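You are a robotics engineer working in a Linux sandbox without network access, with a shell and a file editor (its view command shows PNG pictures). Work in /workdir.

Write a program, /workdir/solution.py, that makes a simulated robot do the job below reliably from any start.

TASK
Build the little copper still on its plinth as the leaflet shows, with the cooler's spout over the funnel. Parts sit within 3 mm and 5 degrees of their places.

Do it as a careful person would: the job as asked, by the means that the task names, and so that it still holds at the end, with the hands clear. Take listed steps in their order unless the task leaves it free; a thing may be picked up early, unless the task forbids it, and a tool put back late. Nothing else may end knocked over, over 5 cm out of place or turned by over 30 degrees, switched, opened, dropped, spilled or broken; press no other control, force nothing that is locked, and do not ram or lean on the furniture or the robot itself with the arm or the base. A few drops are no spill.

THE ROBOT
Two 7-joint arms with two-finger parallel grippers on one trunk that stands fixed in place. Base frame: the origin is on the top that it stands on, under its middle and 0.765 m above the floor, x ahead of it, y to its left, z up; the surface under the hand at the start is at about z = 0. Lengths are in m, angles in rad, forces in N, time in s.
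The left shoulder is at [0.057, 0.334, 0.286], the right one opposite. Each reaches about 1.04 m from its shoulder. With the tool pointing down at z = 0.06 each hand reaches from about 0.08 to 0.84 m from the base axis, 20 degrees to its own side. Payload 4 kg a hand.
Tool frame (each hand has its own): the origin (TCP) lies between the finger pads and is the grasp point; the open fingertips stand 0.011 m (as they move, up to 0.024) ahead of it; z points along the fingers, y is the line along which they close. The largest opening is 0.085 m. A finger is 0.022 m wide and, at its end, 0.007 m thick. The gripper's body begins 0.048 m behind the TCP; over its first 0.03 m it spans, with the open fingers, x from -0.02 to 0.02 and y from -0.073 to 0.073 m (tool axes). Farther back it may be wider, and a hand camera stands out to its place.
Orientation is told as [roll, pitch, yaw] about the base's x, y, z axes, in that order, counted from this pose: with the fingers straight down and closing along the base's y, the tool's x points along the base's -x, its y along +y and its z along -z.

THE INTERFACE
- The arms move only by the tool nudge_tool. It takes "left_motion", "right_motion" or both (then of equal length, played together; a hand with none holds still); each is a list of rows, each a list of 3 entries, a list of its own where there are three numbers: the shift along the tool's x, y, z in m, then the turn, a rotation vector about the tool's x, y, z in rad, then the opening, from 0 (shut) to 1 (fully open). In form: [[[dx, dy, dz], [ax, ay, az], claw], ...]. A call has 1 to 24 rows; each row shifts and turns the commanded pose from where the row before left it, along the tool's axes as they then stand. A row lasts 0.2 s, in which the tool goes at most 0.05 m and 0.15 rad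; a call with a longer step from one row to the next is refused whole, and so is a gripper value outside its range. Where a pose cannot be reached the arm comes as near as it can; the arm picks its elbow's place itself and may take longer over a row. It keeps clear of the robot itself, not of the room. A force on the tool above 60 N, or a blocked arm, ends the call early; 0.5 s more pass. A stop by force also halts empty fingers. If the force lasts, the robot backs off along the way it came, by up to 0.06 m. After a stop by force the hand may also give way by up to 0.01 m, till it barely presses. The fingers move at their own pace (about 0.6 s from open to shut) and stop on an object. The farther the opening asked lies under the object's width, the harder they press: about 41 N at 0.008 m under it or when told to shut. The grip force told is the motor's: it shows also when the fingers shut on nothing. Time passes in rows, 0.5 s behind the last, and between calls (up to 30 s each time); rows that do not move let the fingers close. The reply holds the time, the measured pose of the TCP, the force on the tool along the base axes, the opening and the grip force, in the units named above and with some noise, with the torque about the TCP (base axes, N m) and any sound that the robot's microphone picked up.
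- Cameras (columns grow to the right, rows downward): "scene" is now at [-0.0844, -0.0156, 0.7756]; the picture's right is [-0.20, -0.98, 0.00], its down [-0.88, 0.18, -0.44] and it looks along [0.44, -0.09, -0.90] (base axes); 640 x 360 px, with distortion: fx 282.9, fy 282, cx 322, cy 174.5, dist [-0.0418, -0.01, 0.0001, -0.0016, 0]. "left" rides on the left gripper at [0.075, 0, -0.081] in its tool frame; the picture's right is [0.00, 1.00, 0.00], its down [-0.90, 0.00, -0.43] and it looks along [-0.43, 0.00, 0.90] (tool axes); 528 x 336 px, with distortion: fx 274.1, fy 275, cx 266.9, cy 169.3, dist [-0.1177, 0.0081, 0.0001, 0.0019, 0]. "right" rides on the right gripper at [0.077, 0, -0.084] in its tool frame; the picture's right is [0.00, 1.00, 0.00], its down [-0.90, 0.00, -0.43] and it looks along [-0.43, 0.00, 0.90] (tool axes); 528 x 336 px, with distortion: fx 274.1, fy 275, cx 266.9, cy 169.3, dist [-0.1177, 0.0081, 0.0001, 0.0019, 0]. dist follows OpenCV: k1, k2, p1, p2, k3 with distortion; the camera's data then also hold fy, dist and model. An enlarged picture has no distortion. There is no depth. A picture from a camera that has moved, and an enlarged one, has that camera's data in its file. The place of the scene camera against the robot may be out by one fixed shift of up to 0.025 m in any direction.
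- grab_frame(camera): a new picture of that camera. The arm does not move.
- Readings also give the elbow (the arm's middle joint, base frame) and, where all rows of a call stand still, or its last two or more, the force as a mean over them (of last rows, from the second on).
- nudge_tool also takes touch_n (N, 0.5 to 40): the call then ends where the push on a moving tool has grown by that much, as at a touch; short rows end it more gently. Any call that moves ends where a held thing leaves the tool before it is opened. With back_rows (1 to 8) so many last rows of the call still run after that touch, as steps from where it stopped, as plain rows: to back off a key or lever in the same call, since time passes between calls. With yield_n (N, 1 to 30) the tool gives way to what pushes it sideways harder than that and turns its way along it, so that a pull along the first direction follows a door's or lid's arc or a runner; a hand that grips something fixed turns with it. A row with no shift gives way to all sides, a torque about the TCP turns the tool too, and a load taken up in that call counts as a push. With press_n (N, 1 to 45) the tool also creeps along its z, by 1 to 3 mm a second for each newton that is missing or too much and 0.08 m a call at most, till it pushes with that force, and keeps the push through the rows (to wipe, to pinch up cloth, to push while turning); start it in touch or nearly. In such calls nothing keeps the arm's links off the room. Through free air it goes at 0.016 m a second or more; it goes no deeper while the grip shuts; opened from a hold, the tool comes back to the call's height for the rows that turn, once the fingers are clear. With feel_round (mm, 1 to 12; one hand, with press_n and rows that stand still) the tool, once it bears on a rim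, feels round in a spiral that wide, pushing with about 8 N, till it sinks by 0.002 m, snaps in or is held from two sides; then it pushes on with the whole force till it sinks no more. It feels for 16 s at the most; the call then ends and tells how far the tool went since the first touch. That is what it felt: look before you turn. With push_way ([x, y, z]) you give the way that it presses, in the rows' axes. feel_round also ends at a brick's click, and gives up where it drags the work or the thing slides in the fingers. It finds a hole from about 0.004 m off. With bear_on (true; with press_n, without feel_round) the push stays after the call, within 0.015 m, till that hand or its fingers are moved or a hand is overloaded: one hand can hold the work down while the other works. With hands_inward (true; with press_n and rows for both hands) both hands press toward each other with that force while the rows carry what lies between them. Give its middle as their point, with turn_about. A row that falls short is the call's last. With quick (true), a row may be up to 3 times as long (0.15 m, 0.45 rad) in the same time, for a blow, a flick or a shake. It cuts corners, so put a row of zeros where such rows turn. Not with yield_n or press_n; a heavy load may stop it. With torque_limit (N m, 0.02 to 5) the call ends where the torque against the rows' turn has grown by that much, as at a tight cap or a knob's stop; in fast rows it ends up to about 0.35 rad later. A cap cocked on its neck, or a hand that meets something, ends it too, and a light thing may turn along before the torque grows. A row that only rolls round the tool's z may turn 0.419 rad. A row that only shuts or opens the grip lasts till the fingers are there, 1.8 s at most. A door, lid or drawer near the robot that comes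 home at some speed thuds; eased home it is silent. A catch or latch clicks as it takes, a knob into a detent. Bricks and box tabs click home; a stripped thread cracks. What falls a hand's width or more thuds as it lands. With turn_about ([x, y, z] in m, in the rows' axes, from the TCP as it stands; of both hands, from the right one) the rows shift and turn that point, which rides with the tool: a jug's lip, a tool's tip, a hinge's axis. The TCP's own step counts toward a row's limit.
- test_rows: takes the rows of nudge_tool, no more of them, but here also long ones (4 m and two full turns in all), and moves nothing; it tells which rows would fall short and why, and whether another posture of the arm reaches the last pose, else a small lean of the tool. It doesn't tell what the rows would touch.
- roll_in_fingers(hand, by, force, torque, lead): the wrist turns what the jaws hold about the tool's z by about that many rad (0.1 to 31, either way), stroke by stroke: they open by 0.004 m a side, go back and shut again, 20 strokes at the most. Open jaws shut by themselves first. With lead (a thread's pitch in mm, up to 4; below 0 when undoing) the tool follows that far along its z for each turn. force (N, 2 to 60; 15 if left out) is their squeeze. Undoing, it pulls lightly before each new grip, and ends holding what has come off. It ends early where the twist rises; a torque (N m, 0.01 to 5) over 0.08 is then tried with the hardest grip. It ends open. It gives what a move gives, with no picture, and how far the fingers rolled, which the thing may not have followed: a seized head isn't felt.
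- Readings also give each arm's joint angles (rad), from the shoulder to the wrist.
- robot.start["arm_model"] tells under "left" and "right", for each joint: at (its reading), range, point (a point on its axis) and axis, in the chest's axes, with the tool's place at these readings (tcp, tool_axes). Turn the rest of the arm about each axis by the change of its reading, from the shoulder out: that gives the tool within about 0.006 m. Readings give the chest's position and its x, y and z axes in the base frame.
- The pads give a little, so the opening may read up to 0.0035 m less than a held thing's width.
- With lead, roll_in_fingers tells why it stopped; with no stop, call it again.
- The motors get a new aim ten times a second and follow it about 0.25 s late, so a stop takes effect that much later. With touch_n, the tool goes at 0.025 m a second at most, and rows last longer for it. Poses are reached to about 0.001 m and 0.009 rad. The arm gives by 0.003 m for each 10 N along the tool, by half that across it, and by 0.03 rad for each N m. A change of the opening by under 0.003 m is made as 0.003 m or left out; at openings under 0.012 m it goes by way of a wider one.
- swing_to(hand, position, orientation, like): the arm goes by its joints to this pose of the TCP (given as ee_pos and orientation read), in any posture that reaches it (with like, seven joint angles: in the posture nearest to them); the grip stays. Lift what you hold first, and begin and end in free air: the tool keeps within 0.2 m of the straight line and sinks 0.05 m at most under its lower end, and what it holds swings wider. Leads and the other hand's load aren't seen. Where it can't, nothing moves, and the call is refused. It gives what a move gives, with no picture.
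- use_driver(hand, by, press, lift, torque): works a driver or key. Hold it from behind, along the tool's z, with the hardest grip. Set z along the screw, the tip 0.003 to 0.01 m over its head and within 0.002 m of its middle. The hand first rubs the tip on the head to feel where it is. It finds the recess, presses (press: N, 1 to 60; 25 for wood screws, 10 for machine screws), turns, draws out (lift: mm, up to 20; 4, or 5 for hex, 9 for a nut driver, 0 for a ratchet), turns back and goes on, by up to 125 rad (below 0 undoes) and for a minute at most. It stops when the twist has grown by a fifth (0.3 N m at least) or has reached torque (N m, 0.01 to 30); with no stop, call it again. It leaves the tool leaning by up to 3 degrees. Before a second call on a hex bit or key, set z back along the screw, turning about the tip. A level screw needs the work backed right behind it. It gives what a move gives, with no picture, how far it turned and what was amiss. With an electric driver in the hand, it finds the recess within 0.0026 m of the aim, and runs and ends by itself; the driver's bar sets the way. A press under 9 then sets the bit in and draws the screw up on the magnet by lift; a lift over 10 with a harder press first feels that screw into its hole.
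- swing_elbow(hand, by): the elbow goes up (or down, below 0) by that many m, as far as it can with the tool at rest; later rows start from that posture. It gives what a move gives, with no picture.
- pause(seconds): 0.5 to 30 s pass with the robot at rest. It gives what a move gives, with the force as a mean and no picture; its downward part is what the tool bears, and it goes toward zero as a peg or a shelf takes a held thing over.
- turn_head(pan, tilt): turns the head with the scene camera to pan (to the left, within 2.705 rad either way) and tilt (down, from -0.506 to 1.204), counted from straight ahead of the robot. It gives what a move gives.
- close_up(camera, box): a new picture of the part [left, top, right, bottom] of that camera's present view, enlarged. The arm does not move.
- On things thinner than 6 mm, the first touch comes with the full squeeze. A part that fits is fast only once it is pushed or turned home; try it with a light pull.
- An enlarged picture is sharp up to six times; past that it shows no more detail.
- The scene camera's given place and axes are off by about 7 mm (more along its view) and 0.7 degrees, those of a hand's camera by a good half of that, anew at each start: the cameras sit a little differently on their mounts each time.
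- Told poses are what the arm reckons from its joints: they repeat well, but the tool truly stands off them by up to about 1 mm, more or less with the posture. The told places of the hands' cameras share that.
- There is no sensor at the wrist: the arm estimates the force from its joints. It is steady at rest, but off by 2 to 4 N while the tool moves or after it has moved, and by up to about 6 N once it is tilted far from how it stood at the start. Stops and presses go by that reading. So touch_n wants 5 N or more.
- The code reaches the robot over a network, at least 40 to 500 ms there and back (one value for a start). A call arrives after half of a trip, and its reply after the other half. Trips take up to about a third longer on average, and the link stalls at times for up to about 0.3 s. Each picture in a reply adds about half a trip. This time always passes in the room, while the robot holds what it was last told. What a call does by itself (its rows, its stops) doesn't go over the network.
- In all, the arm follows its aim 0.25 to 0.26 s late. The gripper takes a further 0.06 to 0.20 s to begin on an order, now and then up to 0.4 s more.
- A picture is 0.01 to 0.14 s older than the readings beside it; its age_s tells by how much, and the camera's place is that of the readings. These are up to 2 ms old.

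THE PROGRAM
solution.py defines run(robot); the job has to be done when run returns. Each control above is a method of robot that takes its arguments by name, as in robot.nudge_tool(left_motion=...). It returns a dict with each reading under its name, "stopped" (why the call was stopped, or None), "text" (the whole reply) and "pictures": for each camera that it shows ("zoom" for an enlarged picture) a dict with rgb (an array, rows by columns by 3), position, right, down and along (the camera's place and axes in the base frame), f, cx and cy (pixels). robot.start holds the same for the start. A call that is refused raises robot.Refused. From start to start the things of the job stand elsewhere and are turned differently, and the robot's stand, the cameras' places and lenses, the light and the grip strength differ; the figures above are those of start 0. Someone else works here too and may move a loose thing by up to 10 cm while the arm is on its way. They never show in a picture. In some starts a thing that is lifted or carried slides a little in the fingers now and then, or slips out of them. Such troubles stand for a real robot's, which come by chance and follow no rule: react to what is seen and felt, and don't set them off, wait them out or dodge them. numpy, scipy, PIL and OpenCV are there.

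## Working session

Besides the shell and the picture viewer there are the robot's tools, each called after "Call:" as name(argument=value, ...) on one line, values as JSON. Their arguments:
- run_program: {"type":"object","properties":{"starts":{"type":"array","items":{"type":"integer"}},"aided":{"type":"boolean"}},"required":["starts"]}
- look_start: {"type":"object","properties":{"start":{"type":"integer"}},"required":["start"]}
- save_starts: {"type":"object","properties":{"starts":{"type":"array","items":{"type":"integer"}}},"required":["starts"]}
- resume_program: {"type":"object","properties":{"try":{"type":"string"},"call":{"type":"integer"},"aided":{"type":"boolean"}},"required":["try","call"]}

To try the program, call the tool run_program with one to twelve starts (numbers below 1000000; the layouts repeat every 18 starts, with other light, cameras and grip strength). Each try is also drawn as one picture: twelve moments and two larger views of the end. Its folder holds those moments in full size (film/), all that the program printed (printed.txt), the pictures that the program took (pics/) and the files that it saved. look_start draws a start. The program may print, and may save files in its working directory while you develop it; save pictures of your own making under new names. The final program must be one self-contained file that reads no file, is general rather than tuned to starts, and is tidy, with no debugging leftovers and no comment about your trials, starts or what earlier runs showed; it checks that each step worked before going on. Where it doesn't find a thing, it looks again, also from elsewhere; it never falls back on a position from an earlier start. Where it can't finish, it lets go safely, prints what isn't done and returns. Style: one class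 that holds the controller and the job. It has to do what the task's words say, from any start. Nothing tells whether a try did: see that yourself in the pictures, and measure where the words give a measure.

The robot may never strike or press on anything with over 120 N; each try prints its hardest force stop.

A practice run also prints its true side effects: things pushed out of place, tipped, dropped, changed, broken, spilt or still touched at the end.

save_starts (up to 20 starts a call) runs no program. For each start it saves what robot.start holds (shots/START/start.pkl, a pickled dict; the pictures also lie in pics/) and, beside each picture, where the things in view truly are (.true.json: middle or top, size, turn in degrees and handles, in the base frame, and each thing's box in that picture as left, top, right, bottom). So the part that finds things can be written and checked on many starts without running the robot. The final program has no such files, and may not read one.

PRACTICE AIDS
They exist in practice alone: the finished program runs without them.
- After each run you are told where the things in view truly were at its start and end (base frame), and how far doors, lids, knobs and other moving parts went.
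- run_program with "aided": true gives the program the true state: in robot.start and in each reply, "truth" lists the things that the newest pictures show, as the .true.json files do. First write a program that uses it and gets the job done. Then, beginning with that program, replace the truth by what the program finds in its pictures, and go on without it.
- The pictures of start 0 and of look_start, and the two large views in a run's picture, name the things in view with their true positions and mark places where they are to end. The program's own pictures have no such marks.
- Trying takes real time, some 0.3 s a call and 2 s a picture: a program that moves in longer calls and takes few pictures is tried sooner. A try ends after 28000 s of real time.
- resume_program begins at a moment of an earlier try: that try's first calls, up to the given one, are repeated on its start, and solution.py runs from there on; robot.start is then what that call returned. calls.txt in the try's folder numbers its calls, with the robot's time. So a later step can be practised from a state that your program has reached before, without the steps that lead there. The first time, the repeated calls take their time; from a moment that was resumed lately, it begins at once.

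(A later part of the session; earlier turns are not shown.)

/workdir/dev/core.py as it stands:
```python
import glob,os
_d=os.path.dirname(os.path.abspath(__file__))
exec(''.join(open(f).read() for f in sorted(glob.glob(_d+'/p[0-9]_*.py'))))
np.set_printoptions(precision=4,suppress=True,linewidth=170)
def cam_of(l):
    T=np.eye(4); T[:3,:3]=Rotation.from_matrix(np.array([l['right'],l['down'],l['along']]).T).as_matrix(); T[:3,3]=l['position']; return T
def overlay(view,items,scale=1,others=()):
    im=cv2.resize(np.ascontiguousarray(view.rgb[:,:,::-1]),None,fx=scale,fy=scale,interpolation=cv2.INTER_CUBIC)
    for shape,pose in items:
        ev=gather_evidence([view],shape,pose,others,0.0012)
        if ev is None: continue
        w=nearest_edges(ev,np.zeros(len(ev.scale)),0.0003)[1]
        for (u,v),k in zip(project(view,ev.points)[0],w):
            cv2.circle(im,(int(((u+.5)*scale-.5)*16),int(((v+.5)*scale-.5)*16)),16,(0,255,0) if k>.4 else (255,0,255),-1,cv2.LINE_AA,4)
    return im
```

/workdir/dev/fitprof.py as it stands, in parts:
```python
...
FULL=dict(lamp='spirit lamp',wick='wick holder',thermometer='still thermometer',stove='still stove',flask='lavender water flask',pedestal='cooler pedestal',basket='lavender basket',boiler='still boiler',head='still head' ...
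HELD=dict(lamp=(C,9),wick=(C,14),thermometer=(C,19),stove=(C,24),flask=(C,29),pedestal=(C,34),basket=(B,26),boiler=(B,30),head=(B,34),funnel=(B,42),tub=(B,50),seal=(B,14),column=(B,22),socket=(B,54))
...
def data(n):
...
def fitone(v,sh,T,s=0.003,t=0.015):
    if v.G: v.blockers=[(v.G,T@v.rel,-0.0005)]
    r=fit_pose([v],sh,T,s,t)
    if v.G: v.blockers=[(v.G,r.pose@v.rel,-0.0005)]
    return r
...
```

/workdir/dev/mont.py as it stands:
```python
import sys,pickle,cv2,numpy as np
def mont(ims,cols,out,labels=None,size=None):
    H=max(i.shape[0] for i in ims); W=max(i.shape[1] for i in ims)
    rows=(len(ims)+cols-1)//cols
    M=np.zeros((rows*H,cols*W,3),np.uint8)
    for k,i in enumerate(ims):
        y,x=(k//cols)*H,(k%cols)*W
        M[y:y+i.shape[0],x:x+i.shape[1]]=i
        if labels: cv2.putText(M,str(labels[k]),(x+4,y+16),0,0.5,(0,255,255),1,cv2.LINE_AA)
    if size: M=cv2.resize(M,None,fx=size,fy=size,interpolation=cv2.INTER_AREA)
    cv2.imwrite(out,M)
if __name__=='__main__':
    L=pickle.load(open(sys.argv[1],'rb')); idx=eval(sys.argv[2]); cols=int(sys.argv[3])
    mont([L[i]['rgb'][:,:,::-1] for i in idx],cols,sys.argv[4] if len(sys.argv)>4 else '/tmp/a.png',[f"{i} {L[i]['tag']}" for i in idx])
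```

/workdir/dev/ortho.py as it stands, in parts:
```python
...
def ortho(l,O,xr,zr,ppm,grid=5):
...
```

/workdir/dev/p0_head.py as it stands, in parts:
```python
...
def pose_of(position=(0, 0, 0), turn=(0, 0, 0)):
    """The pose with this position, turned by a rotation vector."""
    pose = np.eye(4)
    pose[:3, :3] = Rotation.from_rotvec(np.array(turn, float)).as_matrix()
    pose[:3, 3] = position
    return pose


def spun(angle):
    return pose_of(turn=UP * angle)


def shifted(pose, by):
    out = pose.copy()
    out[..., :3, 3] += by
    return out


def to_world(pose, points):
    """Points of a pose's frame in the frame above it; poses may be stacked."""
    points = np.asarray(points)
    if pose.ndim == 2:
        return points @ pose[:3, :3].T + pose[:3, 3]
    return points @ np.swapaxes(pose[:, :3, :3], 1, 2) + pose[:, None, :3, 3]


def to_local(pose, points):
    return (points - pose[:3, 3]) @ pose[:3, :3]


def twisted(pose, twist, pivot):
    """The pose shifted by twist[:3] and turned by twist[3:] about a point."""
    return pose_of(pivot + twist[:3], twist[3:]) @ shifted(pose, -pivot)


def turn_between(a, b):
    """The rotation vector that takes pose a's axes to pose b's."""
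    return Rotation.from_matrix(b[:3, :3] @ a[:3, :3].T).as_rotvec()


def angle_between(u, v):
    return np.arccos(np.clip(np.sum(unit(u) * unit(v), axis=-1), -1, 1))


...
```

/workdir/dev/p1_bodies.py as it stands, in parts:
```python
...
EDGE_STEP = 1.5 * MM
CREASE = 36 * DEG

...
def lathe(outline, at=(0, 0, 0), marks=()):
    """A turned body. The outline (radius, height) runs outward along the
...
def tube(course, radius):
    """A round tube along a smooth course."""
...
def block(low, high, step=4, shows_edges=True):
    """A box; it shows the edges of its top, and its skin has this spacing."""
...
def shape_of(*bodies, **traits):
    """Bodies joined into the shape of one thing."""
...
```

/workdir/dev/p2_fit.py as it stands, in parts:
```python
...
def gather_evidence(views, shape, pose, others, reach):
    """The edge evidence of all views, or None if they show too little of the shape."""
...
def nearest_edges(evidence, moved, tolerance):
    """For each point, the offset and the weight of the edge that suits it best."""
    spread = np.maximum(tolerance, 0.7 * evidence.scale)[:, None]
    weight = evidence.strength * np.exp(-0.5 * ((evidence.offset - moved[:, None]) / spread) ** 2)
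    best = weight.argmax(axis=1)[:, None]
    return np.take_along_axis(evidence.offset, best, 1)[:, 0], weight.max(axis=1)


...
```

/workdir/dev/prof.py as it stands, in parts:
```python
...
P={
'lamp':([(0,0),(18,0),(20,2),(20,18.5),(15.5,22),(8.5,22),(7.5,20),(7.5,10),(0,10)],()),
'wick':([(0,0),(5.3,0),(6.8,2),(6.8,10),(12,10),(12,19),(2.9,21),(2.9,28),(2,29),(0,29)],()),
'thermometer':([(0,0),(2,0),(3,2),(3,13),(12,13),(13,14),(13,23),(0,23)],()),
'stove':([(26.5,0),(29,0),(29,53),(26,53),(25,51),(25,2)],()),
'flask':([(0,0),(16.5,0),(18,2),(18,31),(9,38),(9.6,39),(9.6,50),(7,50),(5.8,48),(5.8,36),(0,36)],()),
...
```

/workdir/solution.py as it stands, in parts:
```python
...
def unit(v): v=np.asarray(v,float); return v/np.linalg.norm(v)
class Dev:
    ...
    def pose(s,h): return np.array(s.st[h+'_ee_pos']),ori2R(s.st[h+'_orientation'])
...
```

View /tmp/a.png

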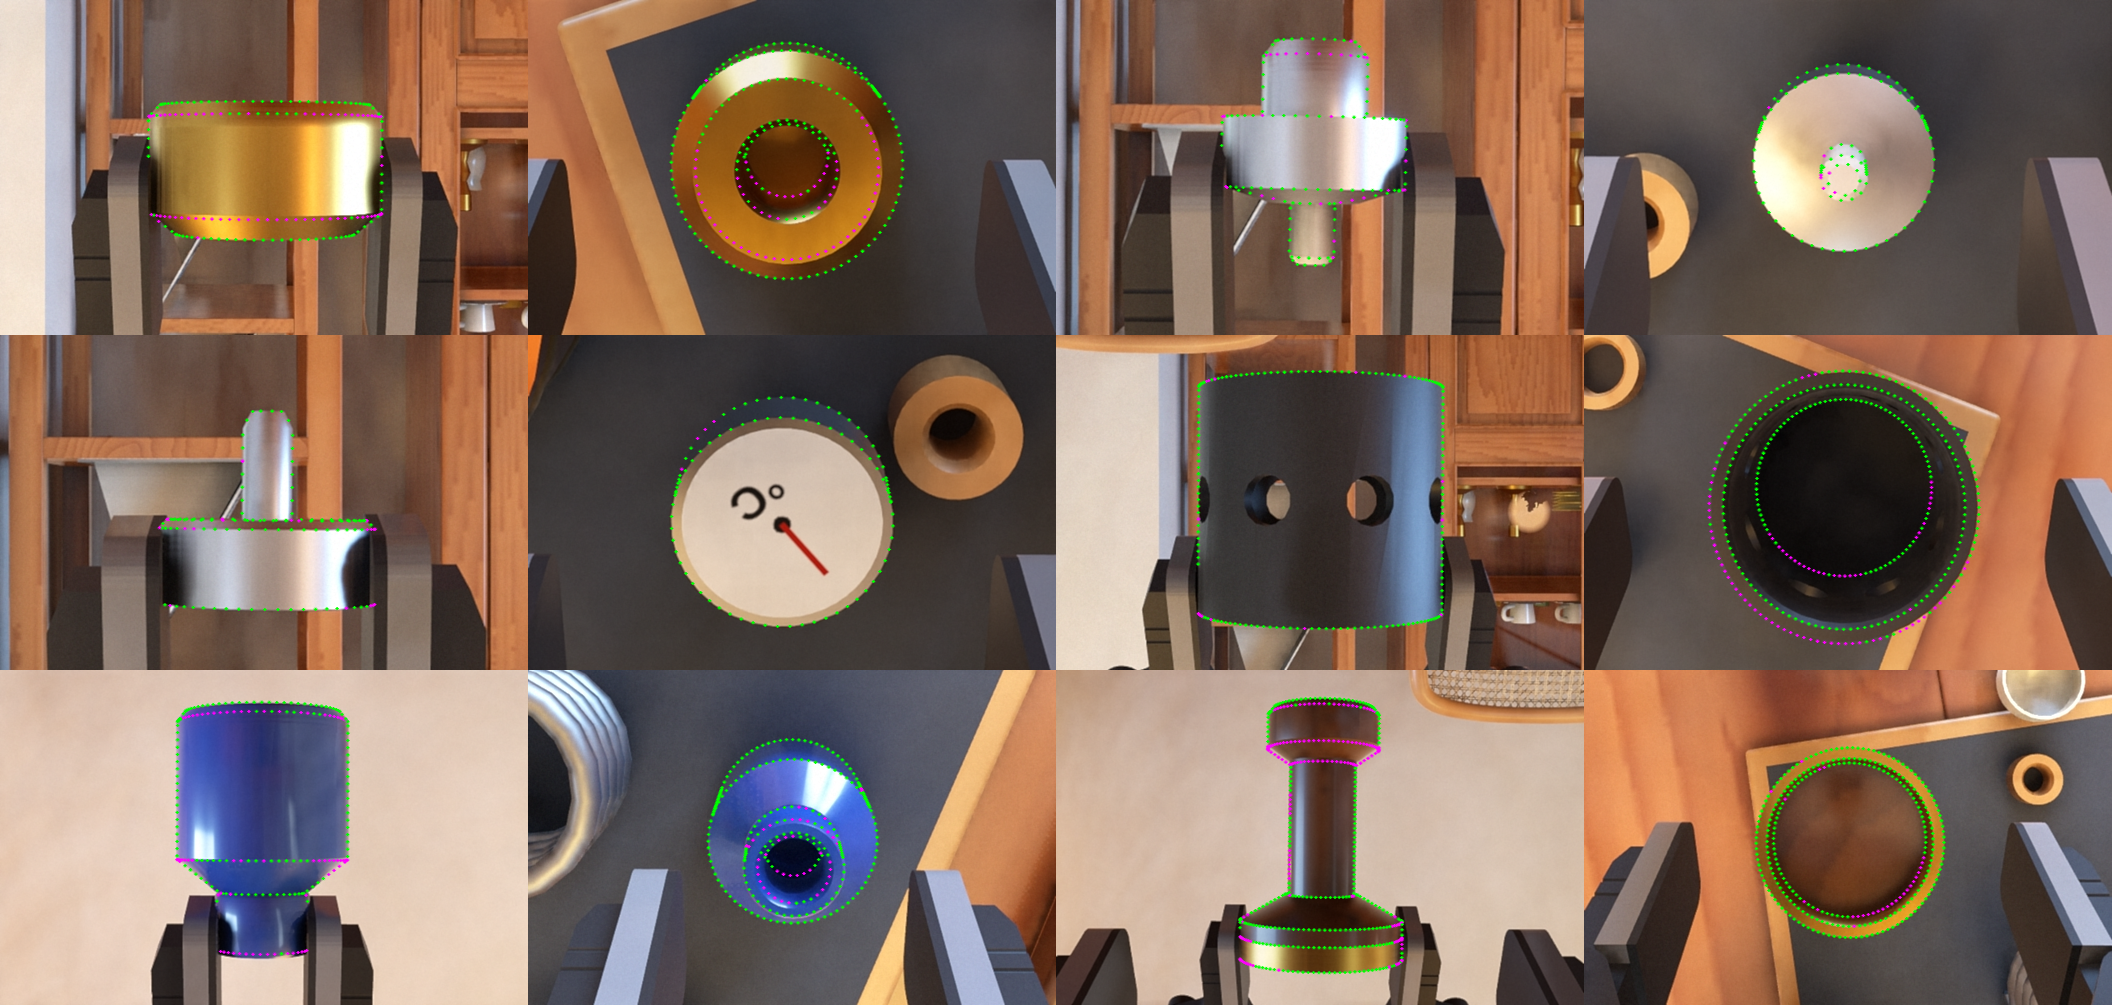

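```bash
cd /workdir; cat > dev/optprof.py <<'EOF'
import sys; sys.path.insert(0,'/workdir/dev')
from fitprof import *
def rebuild(out,marks): return shape_of(lathe(out,marks=marks))
def groups(out):
    # tie equal radii / heights of neighbouring corners
    n=len(out); g=np.arange(2*n).reshape(n,2)
    for _ in range(3):
      for i in range(n):
        j=(i+1)%n
        for c in (0,1):
            if abs(out[i,c]-out[j,c])<1e-6: g[g==g[j,c]]=g[i,c]
    return g
def optimise(out,marks,D,fixr=True,iters=(0.9,0.7,0.5,0.4,0.3,0.2,0.2),fit=fitone):
    # D: list of [views, pose]
    out=np.array(out,float); o0=out.copy(); g=groups(out); n=len(out)
    fixed=set(g[out[:,0]==0,0])|set(g[out[:,1]==out[:,1].min(),1])|set(g[out[:,1]==out[:,1].max(),1])
    if fixr: fixed|=set(g[out[:,0]==out[:,0].max(),0])
    free=sorted(set(g.ravel())-fixed); M=np.zeros((2*n,len(free)))
    for k,f in enumerate(free): M[(g==f).ravel(),k]=1
    for tol in iters:
        sh=rebuild(out,marks); m=len(free); N=m+6*len(D); H=np.zeros((N,N)); b=np.zeros(N); cnt=np.zeros(n); sup=np.zeros(n); evs=[]
        for k,(v,T) in enumerate(D):
            ev=gather_evidence(v,sh,T,(),0.0025); evs.append(ev)
            if ev is None: continue
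            off,w=nearest_edges(ev,np.zeros(len(ev.scale)),tol*MM)
            p=to_local(T,ev.points)*1000; r=np.hypot(p[:,0],p[:,1]); nl=ev.normal@T[:3,:3]
            nr=(nl[:,0]*p[:,0]+nl[:,1]*p[:,1])/np.maximum(r,1e-6); q=np.c_[r,p[:,2]]
            s=np.roll(out,-1,0)-out; t=np.clip(np.einsum('pij,ij->pi',q[:,None]-out,s)/np.maximum((s*s).sum(1),1e-9),0,1)
            d=np.linalg.norm(q[:,None]-out-t[...,None]*s,axis=2); i=d.argmin(1); t=t[np.arange(len(i)),i]; j=(i+1)%n
            J=np.zeros((len(i),n,2)); a=np.arange(len(i))
            J[a,i,0]+=(1-t)*nr; J[a,i,1]+=(1-t)*nl[:,2]; J[a,j,0]+=t*nr; J[a,j,1]+=t*nl[:,2]
            onv=(t<1e-3)|(t>1-1e-3); vi=np.where(t<.5,i,j); np.add.at(cnt,vi[onv],1); np.add.at(sup,vi[onv],w[onv])
            Jf=np.zeros((len(i),N)); Jf[:,:m]=J.reshape(len(i),-1)@M; Jf[:,m+6*k:m+6*k+6]=ev.lever
            H+=(Jf.T*w)@Jf; b+=(Jf.T*w)@off
        H+=np.diag(np.r_[np.ones(m)*1.0,np.tile([.01,.01,.01,1e-5,1e-5,1e-5],len(D))]); x=np.linalg.solve(H,b)
        out+=(M@x[:m]).reshape(n,2)*1000
        for k,ev in enumerate(evs):
            if ev is not None: D[k][1]=twisted(D[k][1],x[m+6*k:m+6*k+6],ev.pivot)
    return out,cnt,sup/np.maximum(cnt,1)
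if __name__=='__main__':
    ims=[]
    for n in sys.argv[1].split(','):
        D=data(n); sh=rebuild(*P[n]); D=[[[v],fitone(v,sh,T).pose] for v,T in D]
        out,cnt,sup=optimise(*P[n],D)
        print(n,' '.join(f'({r:.2f},{z:.2f})'+(f'[{s:.1f}]' if c>20 else '') for (r,z),c,s in zip(out,cnt,sup)))
        sh=rebuild(out,P[n][1]); rs=[fitone(v[0],sh,T,0.001) for v,T in D]; print('   ',np.array([r.support for r in rs]).round(2))
        ims+=[overlay(D[k][0][0],[(sh,rs[k].pose)]) for k in eval(sys.argv[2])]
    mont(ims,int(sys.argv[3]),'/tmp/a.png',size=0.8)
EOF
python3 dev/optprof.py lamp,wick,thermometer,stove,flask,pedestal '(0,-1)' 4;  python3 dev/optprof.py basket,boiler,head,funnel,tub,seal,column,socket '(0,-1)' 4
```

```text
lamp (0.00,0.00) (18.36,0.00)[0.9] (20.00,2.14)[0.4] (20.00,17.95)[0.9] (16.00,22.00)[0.9] (8.92,22.00)[0.9] (7.42,19.62)[0.9] (7.42,11.69)[0.3] (0.00,11.69)
    [0.68 0.67 0.79 0.86 0.87 0.91]
wick (0.00,0.00) (5.47,0.00)[0.9] (6.98,1.66)[0.1] (6.98,10.00) (12.00,10.00)[0.8] (12.00,19.13)[0.9] (2.91,21.17)[0.7] (2.91,27.96)[0.6] (1.96,29.00)[0.6] (0.00,29.00)
    [0.72 0.62 0.81 0.84 0.82 0.9 ]
thermometer (0.00,0.00) (1.94,0.00) (2.95,2.00) (2.95,12.95) (11.93,12.95)[0.8] (13.00,13.94)[0.8] (13.00,23.00)[0.9] (0.00,23.00)
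    [0.77 0.91 0.95 0.91 0.92 0.92]
stove (26.50,0.00)[0.7] (29.00,0.00)[0.8] (29.00,53.00)[0.7] (26.45,53.00)[0.7] (25.29,51.99)[0.5] (25.29,2.76)[0.6]
    [0.87 0.87 0.86 0.75 0.76 0.8 ]
flask (0.00,0.00) (16.56,0.00)[0.9] (18.00,1.53)[0.5] (18.00,30.19)[0.8] (9.13,37.76)[0.4] (9.46,37.38)[0.4] (9.46,50.00)[0.7] (7.55,50.00)[0.8] (5.56,47.26)[0.8] (5.56,37.68)[0.8] (0.00,37.68)
    [0.66 0.68 0.73 0.8  0.79 0.85]
pedestal (0.00,0.00) (16.47,0.00)[0.9] (17.82,1.43)[0.2] (17.82,11.94)[0.7] (10.84,16.92)[0.6] (10.84,60.13)[0.7] (10.80,60.13) (26.00,68.02)[0.7] (26.00,73.00)[0.8] (26.00,80.00)[0.8] (23.09,80.00)[0.8] (22.04,78.00) (22.04,72.52)[0.6] (0.00,72.52)
    [0.75 0.75 0.76 0.79 0.83]
basket (0.00,0.00) (20.82,0.00)[0.8] (22.50,2.29)[0.6] (22.50,24.69)[0.9] (20.89,24.69)[0.9] (20.89,24.52)[1.0] (5.99,24.52)[0.5] (5.99,49.15)[0.6] (3.99,51.00)[0.7] (0.00,51.00)
    [0.74 0.76 0.71 0.78 0.88]
boiler (0.00,0.00) (22.55,0.00)[0.8] (24.74,1.96)[0.2] (24.74,7.04)[0.9] (32.44,7.04)[0.8] (40.80,17.28) (44.32,26.76) (45.00,29.92)[0.8] (43.18,33.07) (41.41,43.83)[0.8] (35.84,49.78) (28.33,56.86)[0.6] (22.55,56.86)[0.6] (22.55,72.88)[0.7] (21.32,75.00)[0.7] (19.39,75.00)[1.0] (19.39,53.74)[0.6] (36.19,29.21)[0.3] (19.63,4.92)[0.2] (0.00,4.92)
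    [0.56 0.56 0.7  0.79 0.77]
head (19.29,0.00)[0.9] (21.80,0.00)[0.9] (23.03,2.06) (23.03,7.02)[0.9] (26.02,7.02)[0.9] (29.00,12.24)[0.5] (29.00,21.32)[0.9] (28.47,25.34)[0.7] (23.04,33.43) (14.34,40.62) (9.65,45.75)[0.7] (9.65,59.00)[0.7] (7.71,59.00)[0.9] (5.71,56.11) (5.71,45.30) (25.00,24.00) (19.29,7.00)
    [0.89 0.9  0.88 0.79 0.78]
funnel (0.00,0.00) (3.89,0.00)[0.7] (4.98,1.91) (4.98,11.99) (8.90,11.99)[0.7] (16.00,19.93)[0.6] (16.00,29.00)[0.6] (14.69,29.00)[0.8] (14.69,21.04)[0.5] (0.00,14.00)
    [0.47 0.31 0.74 0.79 0.77]
tub (0.00,0.00) (19.84,0.00)[0.9] (21.44,2.32) (21.44,7.12)[0.8] (28.76,7.12)[0.7] (28.76,61.04) (29.00,61.91)[0.4] (28.86,67.00)[0.8] (26.42,67.00)[0.8] (26.13,65.31) (26.13,10.07)[0.4] (0.00,10.07)
    [0.79 0.84 0.83 0.69 0.76]
seal (24.46,0.00)[0.7] (28.00,0.00)[0.8] (28.00,9.00)[0.8] (24.26,9.00)[0.6] (23.25,7.20)[0.9] (23.25,1.31)[0.6]
    [0.73 0.81 0.67 0.84 0.87]
column (24.46,0.00)[0.7] (27.00,0.00)[0.8] (27.00,46.00)[0.8] (24.33,46.00)[0.8] (23.51,42.45)[0.5] (23.51,0.82)[0.6]
    [0.69 0.63 0.66 0.8  0.85]
socket (0.00,50.00) (3.79,50.00)[0.4] (9.60,60.13)[0.5] (9.60,74.00)[0.7] (7.74,74.00)[0.8] (6.11,70.37) (6.11,59.92) (0.00,59.92)
    [0.75 0.66 0.31 0.77 0.78]
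```

View /tmp/a.png

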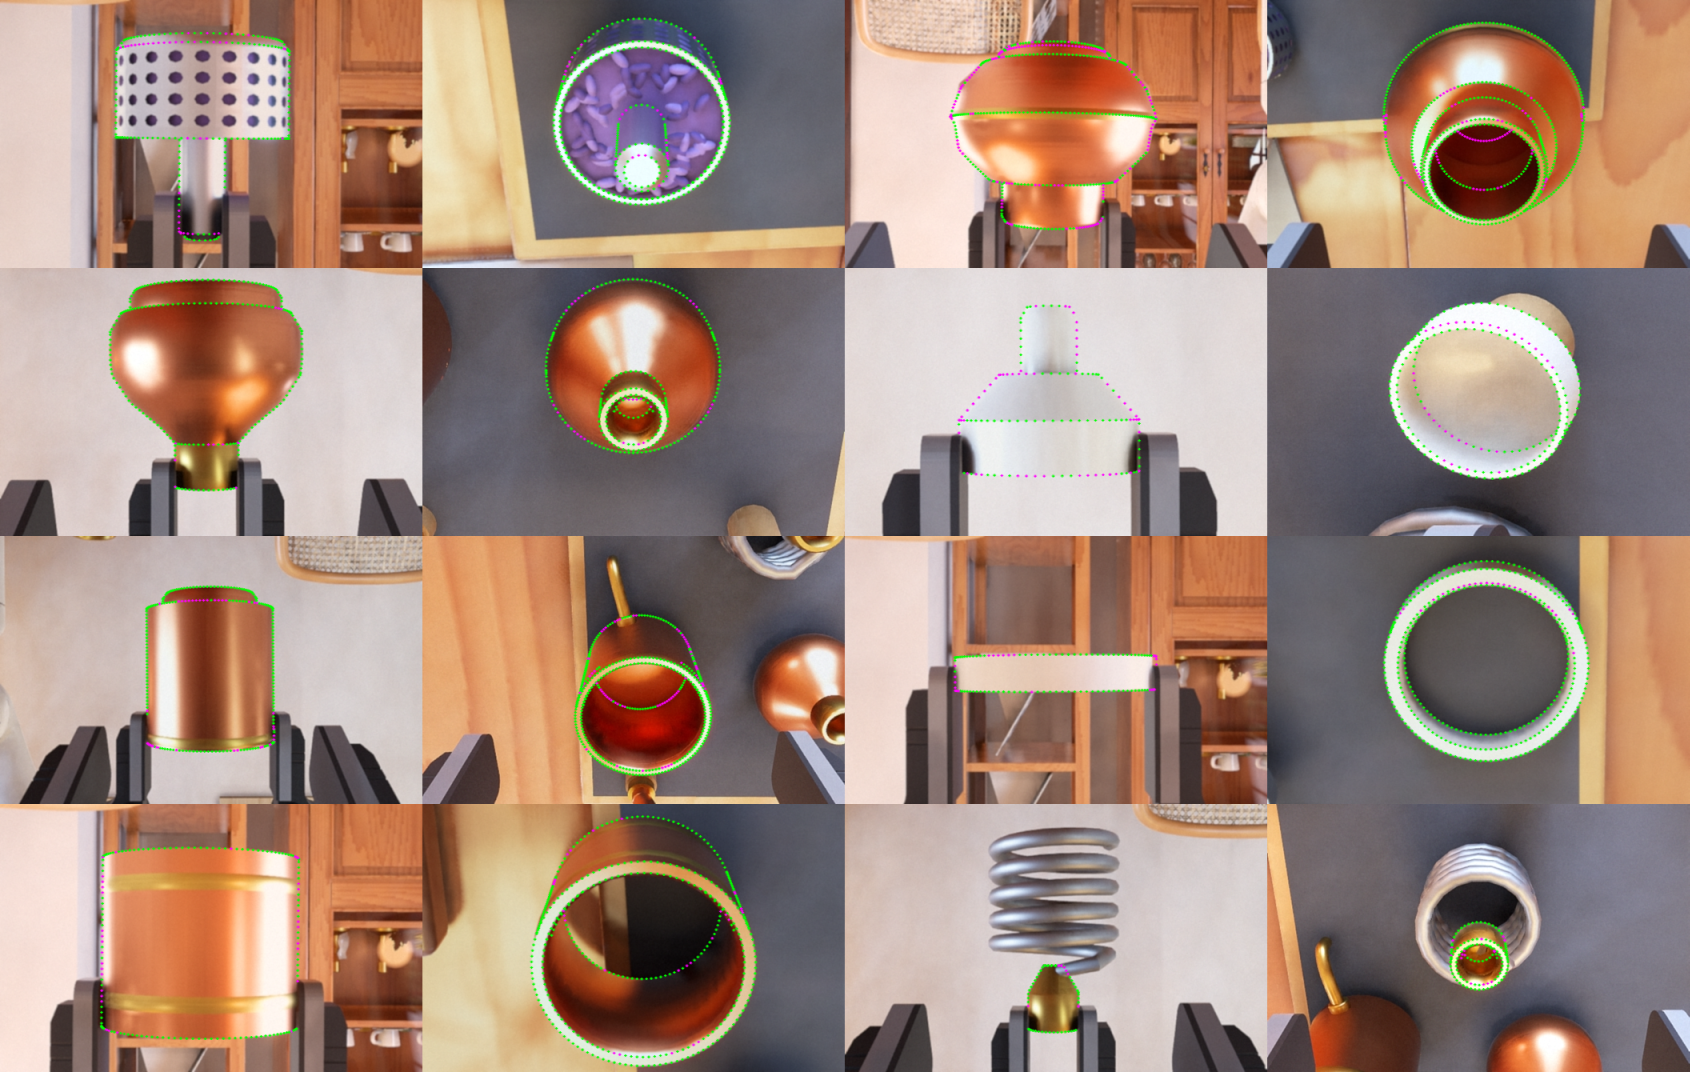

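```bash
cd /workdir
python3 - <<'EOF'
import sys; sys.path.insert(0,'/workdir/dev')
from ortho import *
import fitprof as F
B=F.B
ims=[]
for n,i,xr,zr,ppm in (('tub',52,(-65,35),(-3,72),6),('socket',55,(-30,30),(-3,78),6),('socket',56,(-30,30),(-3,78),6)):
    D=F.data(n); k=i-F.HELD[n][1]-1; sh=F.shape_of(F.lathe(F.P[n][0])); v,T=D[k]; r=F.fitone(v,sh,T,0.003,0.003)
    print(n,r.pose[:3,3]-T[:3,3],[t['yaw'] for t in B[i]['truth'] if t['name']==F.FULL[n]],B[i]['position'])
    ims.append(ortho(B[i],r.pose[:3,3],xr,zr,ppm))
l=B[60]; O=np.array(l['st']['right_ee_pos'])+[0,0,-0.0883]+(r.pose[:3,3]-T[:3,3])
p=ortho(l,O,(-90,90),(-5,95),7)
top=np.hstack([cv2.copyMakeBorder(i,0,486-i.shape[0],0,0,0) for i in ims])
mont([top,p],1,'/tmp/a.png')
EOF
```

```text
tub [-0.0017 -0.0023 -0.0022] [94.0] [0.3194 0.121  0.2403]
socket [-0.0013 -0.0039 -0.0025] [-11.0] [0.3184 0.1198 0.2267]
socket [-0.0017 -0.0014 -0.0029] [79.0] [0.3184 0.1199 0.2267]
```

View /tmp/a.png

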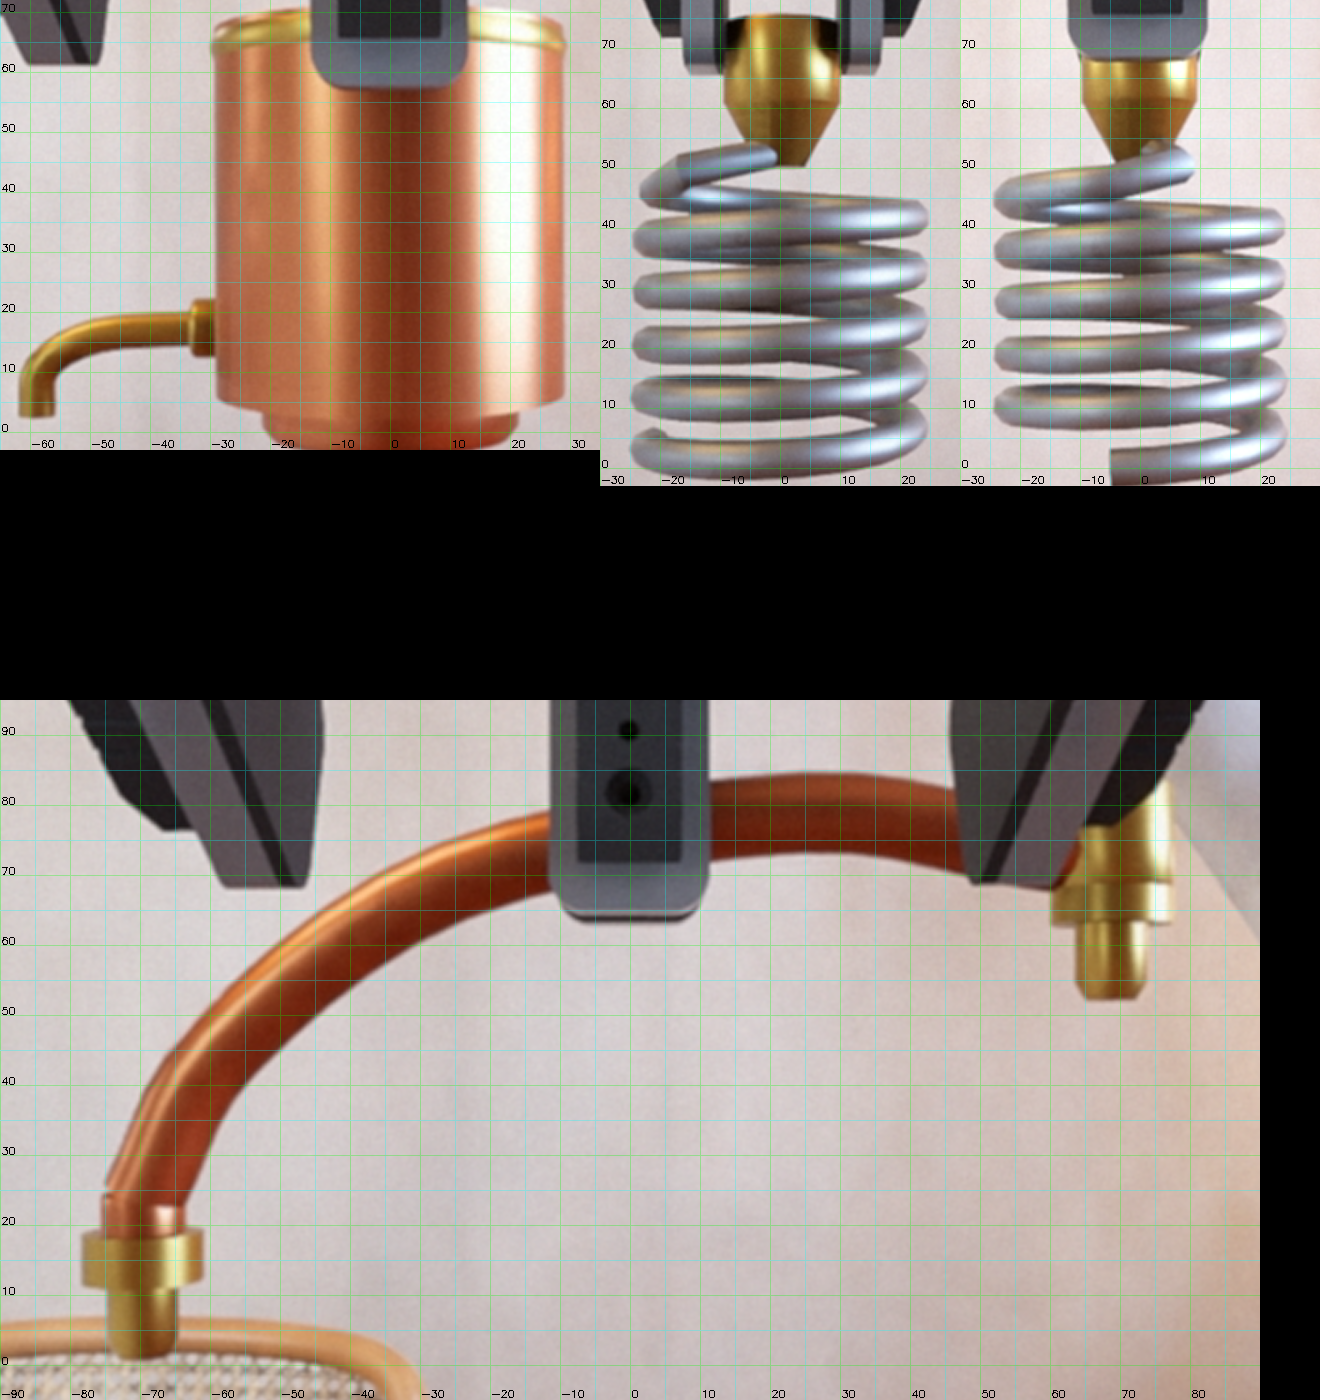

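```bash
cd /workdir; sed -i 's/CREASE = 36 \* DEG/CREASE = 39 * DEG/' dev/p1_bodies.py
cat > dev/p3_kit.py <<'EOF'

# ----------------------------------------------------------------- the kit
# A part's frame has its origin under its middle and z up, as it stands in the
# still. grips lists the cylinders (foot, top, radius) that the pads may hold.

def turned_part(outline, grips, marks=()):
    return shape_of(lathe(outline, marks=marks), grips=grips)


def coil_shape():
    angle = np.linspace(0, 10 * np.pi, 81)
    helix = np.c_[22 * np.cos(angle), 22 * np.sin(angle), 3 + 8.75 * angle / (2 * np.pi)]
    socket = lathe([(0, 50), (3.8, 50), (9.6, 60), (9.6, 74), (7.7, 74), (5.7, 71), (5.7, 60), (0, 60)])
    return shape_of(socket, tube([*helix, (19, 9, 48.5), (9, 4.5, 50.5), (0, 0, 52)], 2.9), grips=[(60, 74, 9.6)])


def tub_shape():
    body = lathe([(0, 0), (20, 0), (21.5, 2), (21.5, 7), (29, 7), (29, 67), (26.5, 67), (26.2, 65.5), (26.2, 10), (0, 10)])
    spout = tube([(0, -y, z) for y, z in ((29, 17.5), (40, 17.2), (48, 16), (54, 13.5), (57.5, 9), (58, 2.8))], 2.8)
    return shape_of(body, spout, grips=[(30, 67, 29)])


def pipe_shape():
    low_end = lathe([(0, 0), (3.8, 0), (5, 2), (5, 11), (8.5, 11), (8.5, 18), (5.8, 18), (5.8, 22), (0, 22)], at=(70, 0, 0))
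    high_end = lathe([(0, 52), (3.8, 52), (5, 54), (5, 63), (8.5, 63), (8.5, 68.5), (8, 68.5), (8, 86), (5.2, 86),
                      (3.6, 83.5), (3.6, 72), (0, 72)], at=(-70, 0, 0))
    bow = tube([(x, 0, z) for x, z in ((69.5, 23), (66.5, 33), (62, 41), (50, 53), (30, 66.3), (10, 74.3),
                                       (-10, 78), (-27, 79), (-45, 77), (-62, 72.5))], 5.6)
    return shape_of(low_end, high_end, bow, grips=[])


def ring(inner, outer, at):
    return lathe([(inner, 0), (outer, 0), (outer, 5.5), (outer - 1, 7), (inner + 1.2, 7), (inner, 5.5)], at=at)


def bush(inner, outer, height, x, y):
    return lathe([(inner, 0), (outer, 0), (outer, height), (inner + 1.5, height), (inner, height - 2)], at=(x, y, 8))


SHAPES = {
    "lamp": turned_part([(0, 0), (18.5, 0), (20, 2), (20, 18), (16, 22), (9, 22), (7.5, 19.7), (7.5, 11.5), (0, 11.5)],
                        [(7, 18, 20)]),
    "flask": turned_part([(0, 0), (16.5, 0), (18, 2), (18, 30), (9.5, 37.5), (9.5, 50), (7.5, 50), (5.5, 47), (5.5, 37.5),
                          (0, 37.5)], [(12, 30, 18), (38, 50, 9.5)]),
    "wick": turned_part([(0, 0), (5.5, 0), (7, 2), (7, 10), (12, 10), (12, 19), (3, 21), (3, 28), (2, 29), (0, 29)],
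                        [(10, 19, 12)]),
    "funnel": turned_part([(0, 0), (4, 0), (5, 2), (5, 12), (9, 12), (16, 20), (16, 29), (14.7, 29), (14.7, 21), (0, 14)],
                          [(20, 29, 16)]),
    "stove": turned_part([(26.5, 0), (29, 0), (29, 53), (26.5, 53), (25.5, 51.5), (25.5, 1.5)], [(20, 53, 29)]),
    "pedestal": turned_part([(0, 0), (16.5, 0), (18, 2), (18, 12), (11, 17), (11, 60), (26, 68), (26, 73), (26, 80), (23, 80),
                             (22, 78.5), (22, 72.5), (0, 72.5)], [(68, 80, 26), (20, 58, 11)], marks=[7]),
    "boiler": turned_part([(0, 0), (23.5, 0), (25, 2), (25, 7), (33, 7), (41.5, 17), (45, 27), (45.6, 30), (45, 33), (42, 44),
                           (36.5, 50), (29, 57.5), (23, 57.5), (23, 73), (21.6, 75), (19.7, 75), (19.7, 55), (30, 45),
                           (0, 45)], [(58, 73, 23)]),
    "tub": tub_shape(),
    "seal": turned_part([(24.5, 0), (28, 0), (28, 9), (24.5, 9), (23.5, 7.5), (23.5, 1.5)], [(0, 9, 28)]),
    "coil": coil_shape(),
    "column": turned_part([(24.5, 0), (27, 0), (27, 46), (24.5, 46), (23.5, 44.5), (23.5, 1.5)], [(16, 46, 27)]),
    "basket": turned_part([(0, 0), (21, 0), (22.5, 2.3), (22.5, 24.8), (21, 24.8), (21, 24.4), (6, 24.4), (6, 49), (4, 51),
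                           (0, 51)], [(36, 49, 6)]),
    "head": turned_part([(19.3, 0), (21.7, 0), (23, 2), (23, 7), (26, 7), (29, 12), (29, 21), (28.5, 25), (23, 33.5),
                         (14.5, 40.5), (9.6, 46), (9.6, 59), (7.7, 59), (5.7, 56), (5.7, 45), (25, 24), (19.3, 7)],
                        [(46, 59, 9.6)], marks=[10]),
    "pipe": pipe_shape(),
    "thermometer": turned_part([(0, 0), (2, 0), (3, 2), (3, 13), (12, 13), (13, 14), (13, 23), (0, 23)], [(14, 23, 13)]),
    "plinth": shape_of(ring(20.5, 25, (-70, 18, 22)), ring(18.5, 22.5, (70, 18, 22)), ring(18.5, 22.5, (70, -40, 22)),
                       block((-130, -70, 0), (130, 70, 22), shows_edges=False)),
}

EOF
cat > dev/p5_arm.py <<'EOF'

# ---------------------------------------------------------- arms and hands

HANDS = ("left", "right")
SIDE = {"left": 1.0, "right": -1.0}
SHOULDER = np.array([0.06, 0.33, 0.286])
UPPER_ARM, FOREARM, WRIST_TO_TCP = 0.421, 0.314, 0.3095
SWIVEL = 32 * DEG
FINGERS_DOWN = np.diag([-1.0, 1.0, -1.0])
MAX_OPENING = 0.085
ROW_SHIFT, ROW_TURN, CALL_ROWS = 0.04, 0.14, 24


def tool_pose(position, roll=0.0, pitch=0.0, yaw=0.0):
    pose = pose_of(position)
    pose[:3, :3] = Rotation.from_euler("xyz", [roll, pitch, yaw]).as_matrix() @ FINGERS_DOWN
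    return pose


def for_hand(hand, poses):
    """Mirrors tool poses of the left hand to this hand, or back."""
    mirror = np.diag([1, SIDE[hand], 1, 1])
    return mirror @ poses @ mirror


def joint_angles(hand, poses):
    """The joint angles for stacked tool poses, with the elbow up and a little out."""
    def signed(a, b, axis):
        return np.arctan2(np.sum(np.cross(a, b) * axis, axis=1), np.sum(a * b, axis=1))

    poses = for_hand(hand, poses)
    tool = poses[:, :3, 2]
    wrist = poses[:, :3, 3] - WRIST_TO_TCP * tool - SHOULDER
    span, way = np.linalg.norm(wrist, axis=1, keepdims=True), unit(wrist)
    ahead = np.clip((span ** 2 + UPPER_ARM ** 2 - FOREARM ** 2) / (2 * span * UPPER_ARM), -0.9999, 0.9999)
    over = unit(UP - way * way[:, 2:])
    upper = ahead * way + np.sqrt(1 - ahead ** 2) * (np.cos(SWIVEL) * over + np.sin(SWIVEL) * np.cross(over, way))
    fore = unit(wrist - UPPER_ARM * upper)
    axis2, axis4, axis6 = unit(np.cross(UP, upper)), unit(np.cross(upper, fore)), unit(np.cross(fore, tool))
    return np.c_[-np.arctan2(upper[:, 1], upper[:, 0]), angle_between(UP, upper), signed(axis2, axis4, upper),
                 angle_between(upper, fore), signed(axis4, axis6, fore), angle_between(fore, tool),
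                 signed(axis6, -poses[:, :3, 1], tool)]


def joint_room(hand, poses):
    """How far (rad) stacked tool poses keep from joint limits and from stretched joints."""
    q = joint_angles(hand, poses)
    return np.min([2.8 - np.abs(q[:, 0]), 2 * (q[:, 1] - 0.15), 2.8 - np.abs(q[:, 2]), 4 * (2.49 - q[:, 3]), q[:, 3] - 0.5,
                   2.5 - np.abs(q[:, 4]), 2 * (q[:, 5] - 0.2), 1.9 - q[:, 5], 2.8 - np.abs(q[:, 6])], axis=0)


def tip_ahead(opening):
    """How far the fingertips stand ahead of the TCP; they swing on links."""
    return np.sqrt(0.057 ** 2 - (opening / 2 - 0.005) ** 2) - 0.0325


def hand_shape(opening, known={}):
    """The gripper with its camera and wrist in the tool's frame, and the room that each skin point needs."""
    key = round(opening / (0.5 * MM))
    if key not in known:
        y, tip = key / 4, tip_ahead(key * 0.5 * MM) / MM
        knuckle = -62 - 25 * (y / 42.5) ** 1.3
        finger = [((-7.5, y, tip - 4), (7.5, y + 7, tip), 4), ((-11, y, tip - 38), (11, y + 7, tip - 3), 4),
                  ((-7, y + 7, tip - 38), (7, y + 13.5, tip - 7), 6), ((-15, y, tip - 50), (15, y + 16, tip - 38), 8),
                  ((-15, y + 8, tip - 62), (15, y + 34, tip - 44), 10), ((-14, 30, knuckle - 7), (14, max(66, y + 31), tip - 62), 16)]
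        other = [((a[0], -b[1], a[2]), (b[0], -a[1], b[2]), step) for a, b, step in finger]
        body = [((-20, -41, -98), (20, 41, -48), 14), ((-55, -13, -118), (-32, 13, -82), 14),
                ((65, -15, -115), (99, 15, -86), 12), ((35, -54, -168), (80, 54, -140), 25)]
        blocks = [block(a, b, step, shows_edges=False) for a, b, step in finger + other + body]
        wrist = np.array([[0.04 * np.cos(a), 0.04 * np.sin(a), z] for z in np.arange(-0.1, -0.34, -0.02)
                          for a in np.arange(12) * np.pi / 6])
        skin = np.vstack([b.skin for b in blocks] + [wrist])
        room = np.interp(skin[:, 2] / MM, [-150, tip - 45, tip - 20], [12 * MM, 5 * MM, 1.5 * MM])
        fingers = [shape_of(*blocks[:6]), shape_of(*blocks[6:12])]
        known[key] = Record(skin=skin, room=room, fingers=fingers)
    return known[key]


def straight(start, end, step=ROW_SHIFT):
    """Poses on the straight way from one pose to another, without the first."""
    shift, turn = end[:3, 3] - start[:3, 3], turn_between(start, end)
    count = int(max(np.linalg.norm(shift) / step, np.linalg.norm(turn) / ROW_TURN)) + 1
    return np.array([twisted(start, np.r_[shift, turn] * k / count, start[:3, 3]) for k in range(1, count + 1)])


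def sweep(hand, start, end):
    """Poses from start to end with the wrist going round the shoulder, and the
    tool spinning the way that its last joint allows."""
    axis = np.cross(start[:3, 2], end[:3, 2])
    lean = unit(axis) * angle_between(start[:3, 2], end[:3, 2])
    spin = turn_between(pose_of(turn=lean) @ start, end) @ end[:3, 2]
    shoulder = SHOULDER * [1, SIDE[hand], 0]
    wrists = [(p[:3, 3] - WRIST_TO_TCP * p[:3, 2] - shoulder) @ [1, 1j, 0] for p in (start, end)]
    ways = []
    for total in (spin, spin - np.copysign(2 * np.pi, spin)):
        count = 1 + int(max(1.3 * np.linalg.norm(end[:3, 3] - start[:3, 3]) / ROW_SHIFT,
                            np.hypot(np.linalg.norm(lean), total) / (0.95 * ROW_TURN)))
        share = np.linspace(0, 1, count + 1)
        poses = np.array([pose_of(turn=lean * s) @ start @ spun(total * s) for s in share])
        wrist = np.interp(share, [0, 1], np.abs(wrists)) * np.exp(1j * np.interp(share, [0, 1], np.angle(wrists)))
        poses[:, :3, 3] = np.c_[wrist.real, wrist.imag, share] + shoulder + WRIST_TO_TCP * poses[:, :3, 2]
        poses[:, 2, 3] = np.interp(share, [0, 1], [start[2, 3], end[2, 3]])
        ways.append((np.abs(np.diff(joint_angles(hand, poses)[:, 6])).max() > np.pi, poses[1:]))
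    return min(ways, key=lambda way: way[0])[1]


def rows_along(start, path, claw):
    """The rows of nudge_tool that lead through a path of poses."""
    rows = []
    for pose in path:
        step = np.linalg.inv(start) @ pose
        rows.append([step[:3, 3].tolist(), Rotation.from_matrix(step[:3, :3]).as_rotvec().tolist(), claw])
        start = pose
    return rows

EOF
cat > dev/e4.py <<'EOF'
import pickle,time
np.set_printoptions(precision=4,suppress=True,linewidth=170)
SURVEY=[(0.36,0.40,20),(0.36,0.16,0),(0.23,0.12,0),(0.28,0.30,90),(0.23,0.16,180),(0.25,0.44,180),(0.44,0.28,180)]
HOME=tool_pose((0.33,0.42,0.34),yaw=90*DEG)
class G:
    def __init__(s,robot): s.robot=robot; s.reading=robot.start; s.log=[]
    def tool(s,h): return tool_pose(s.reading[h+'_ee_pos'],*s.reading[h+'_orientation'])
    def follow(s,h,path,still=2):
        rows=rows_along(s.tool(h),[q for a,b in zip([s.tool(h),*path],path) for q in straight(a,b)],1.0)+[[[0,0,0],[0,0,0],1.0]]*still
        for i in range(0,len(rows),24):
            s.reading=s.robot.nudge_tool(**{h+'_motion':rows[i:i+24]})
            if s.reading['stopped']: print(s.reading['stopped'])
        e=s.tool(h); print(h,len(rows),s.reading['time'],'err',(e[:3,3]-path[-1][:3,3])*1000,turn_between(path[-1],e),'dq',np.array(s.reading[h+'_joint angles'])-joint_angles(h,e[None])[0],'room %.2f'%joint_room(h,path).min())
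    def go(s,h,T): s.follow(h,sweep(h,s.tool(h),T))
    def shot(s,h,box,tag):
        r=s.robot.close_up(camera=h,box=box); z=r['pictures']['zoom']; z.update(tag=tag,hand=h,truth=r.get('truth'),tool=s.tool(h),width=s.reading[h+'_width']); s.log.append(z); return z
def run(robot):
    s=G(robot); t0=time.time()
    pl=[t for t in robot.start['truth'] if 'plinth' in t['name']][0]
    mount={}
    for h in HANDS:
        l=robot.start['pictures'][h]; T=np.eye(4); T[:3,:3]=Rotation.from_matrix(np.array([l['right'],l['down'],l['along']]).T).as_matrix(); T[:3,3]=l['position']
        mount[h]=np.linalg.inv(s.tool(h))@T
    for h in HANDS:
        H=for_hand(h,HOME); s.go(h,H)
        s.reading=robot.swing_to(hand=h,position=H[:3,3].tolist(),orientation=[0,0,SIDE[h]*np.pi/2],like=joint_angles(h,H[None])[0].tolist())
        print('swing',s.reading['time'],np.array(s.reading[h+'_joint angles'])-joint_angles(h,H[None])[0])
    for h in HANDS:
        s.go(h,for_hand(h,tool_pose((0.27,0.05,0.30),yaw=10*DEG)))
        s.shot(h,[0,0,528,336],'first')
        c=np.array(pl['centre'])
        for yaw,pitch,dist in ((0,0,.26),(60,18,.23),(115,-15,.27),(180,0,.22),(235,15,.28)):
            T=for_hand(h,tool_pose((0,0,0),pitch=pitch*DEG,yaw=(yaw-30)*DEG)); cam=T@mount[h]
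            T=shifted(T,c-to_world(cam,unit(np.array([0,-.2,1]))*dist))
            s.go(h,T); s.shot(h,[89,5,439,228],'cal')
        for x,y,yaw in SURVEY[::-1]:
            s.go(h,for_hand(h,tool_pose((x,y,0.28),yaw=yaw*DEG)))
            s.shot(h,[0,10,300,201],'survey'); s.shot(h,[228,10,528,201],'survey')
        s.go(h,for_hand(h,HOME))
    if pl['centre'][1]==0.018:
      h='left'; T=s.tool(h)
      for d in ((0.03,0,0),(0.0303,0,0),(0.0303,0.0005,0),(0.0303,0.0005,-0.0004),(0.0303,0.0005,-0.02)):
        s.follow(h,shifted(T,d)[None],0)
        for k in range(3):
            s.reading=robot.nudge_tool(left_motion=[[[0,0,0],[0,0,0],1.0]]) if k<2 else robot.pause(seconds=2); print('   ',(s.tool(h)[:3,3]-T[:3,3]-d)*1000)
    pickle.dump(dict(log=s.log,mount=mount,lens={h:{k:v for k,v in robot.start['pictures'][h].items() if k!='rgb'} for h in HANDS}),open('log.pkl','wb')); print('real',time.time()-t0)
EOF
cat dev/p0*.py dev/p1*.py dev/p5*.py dev/e4.py > solution.py
```

```text
(no output)
```

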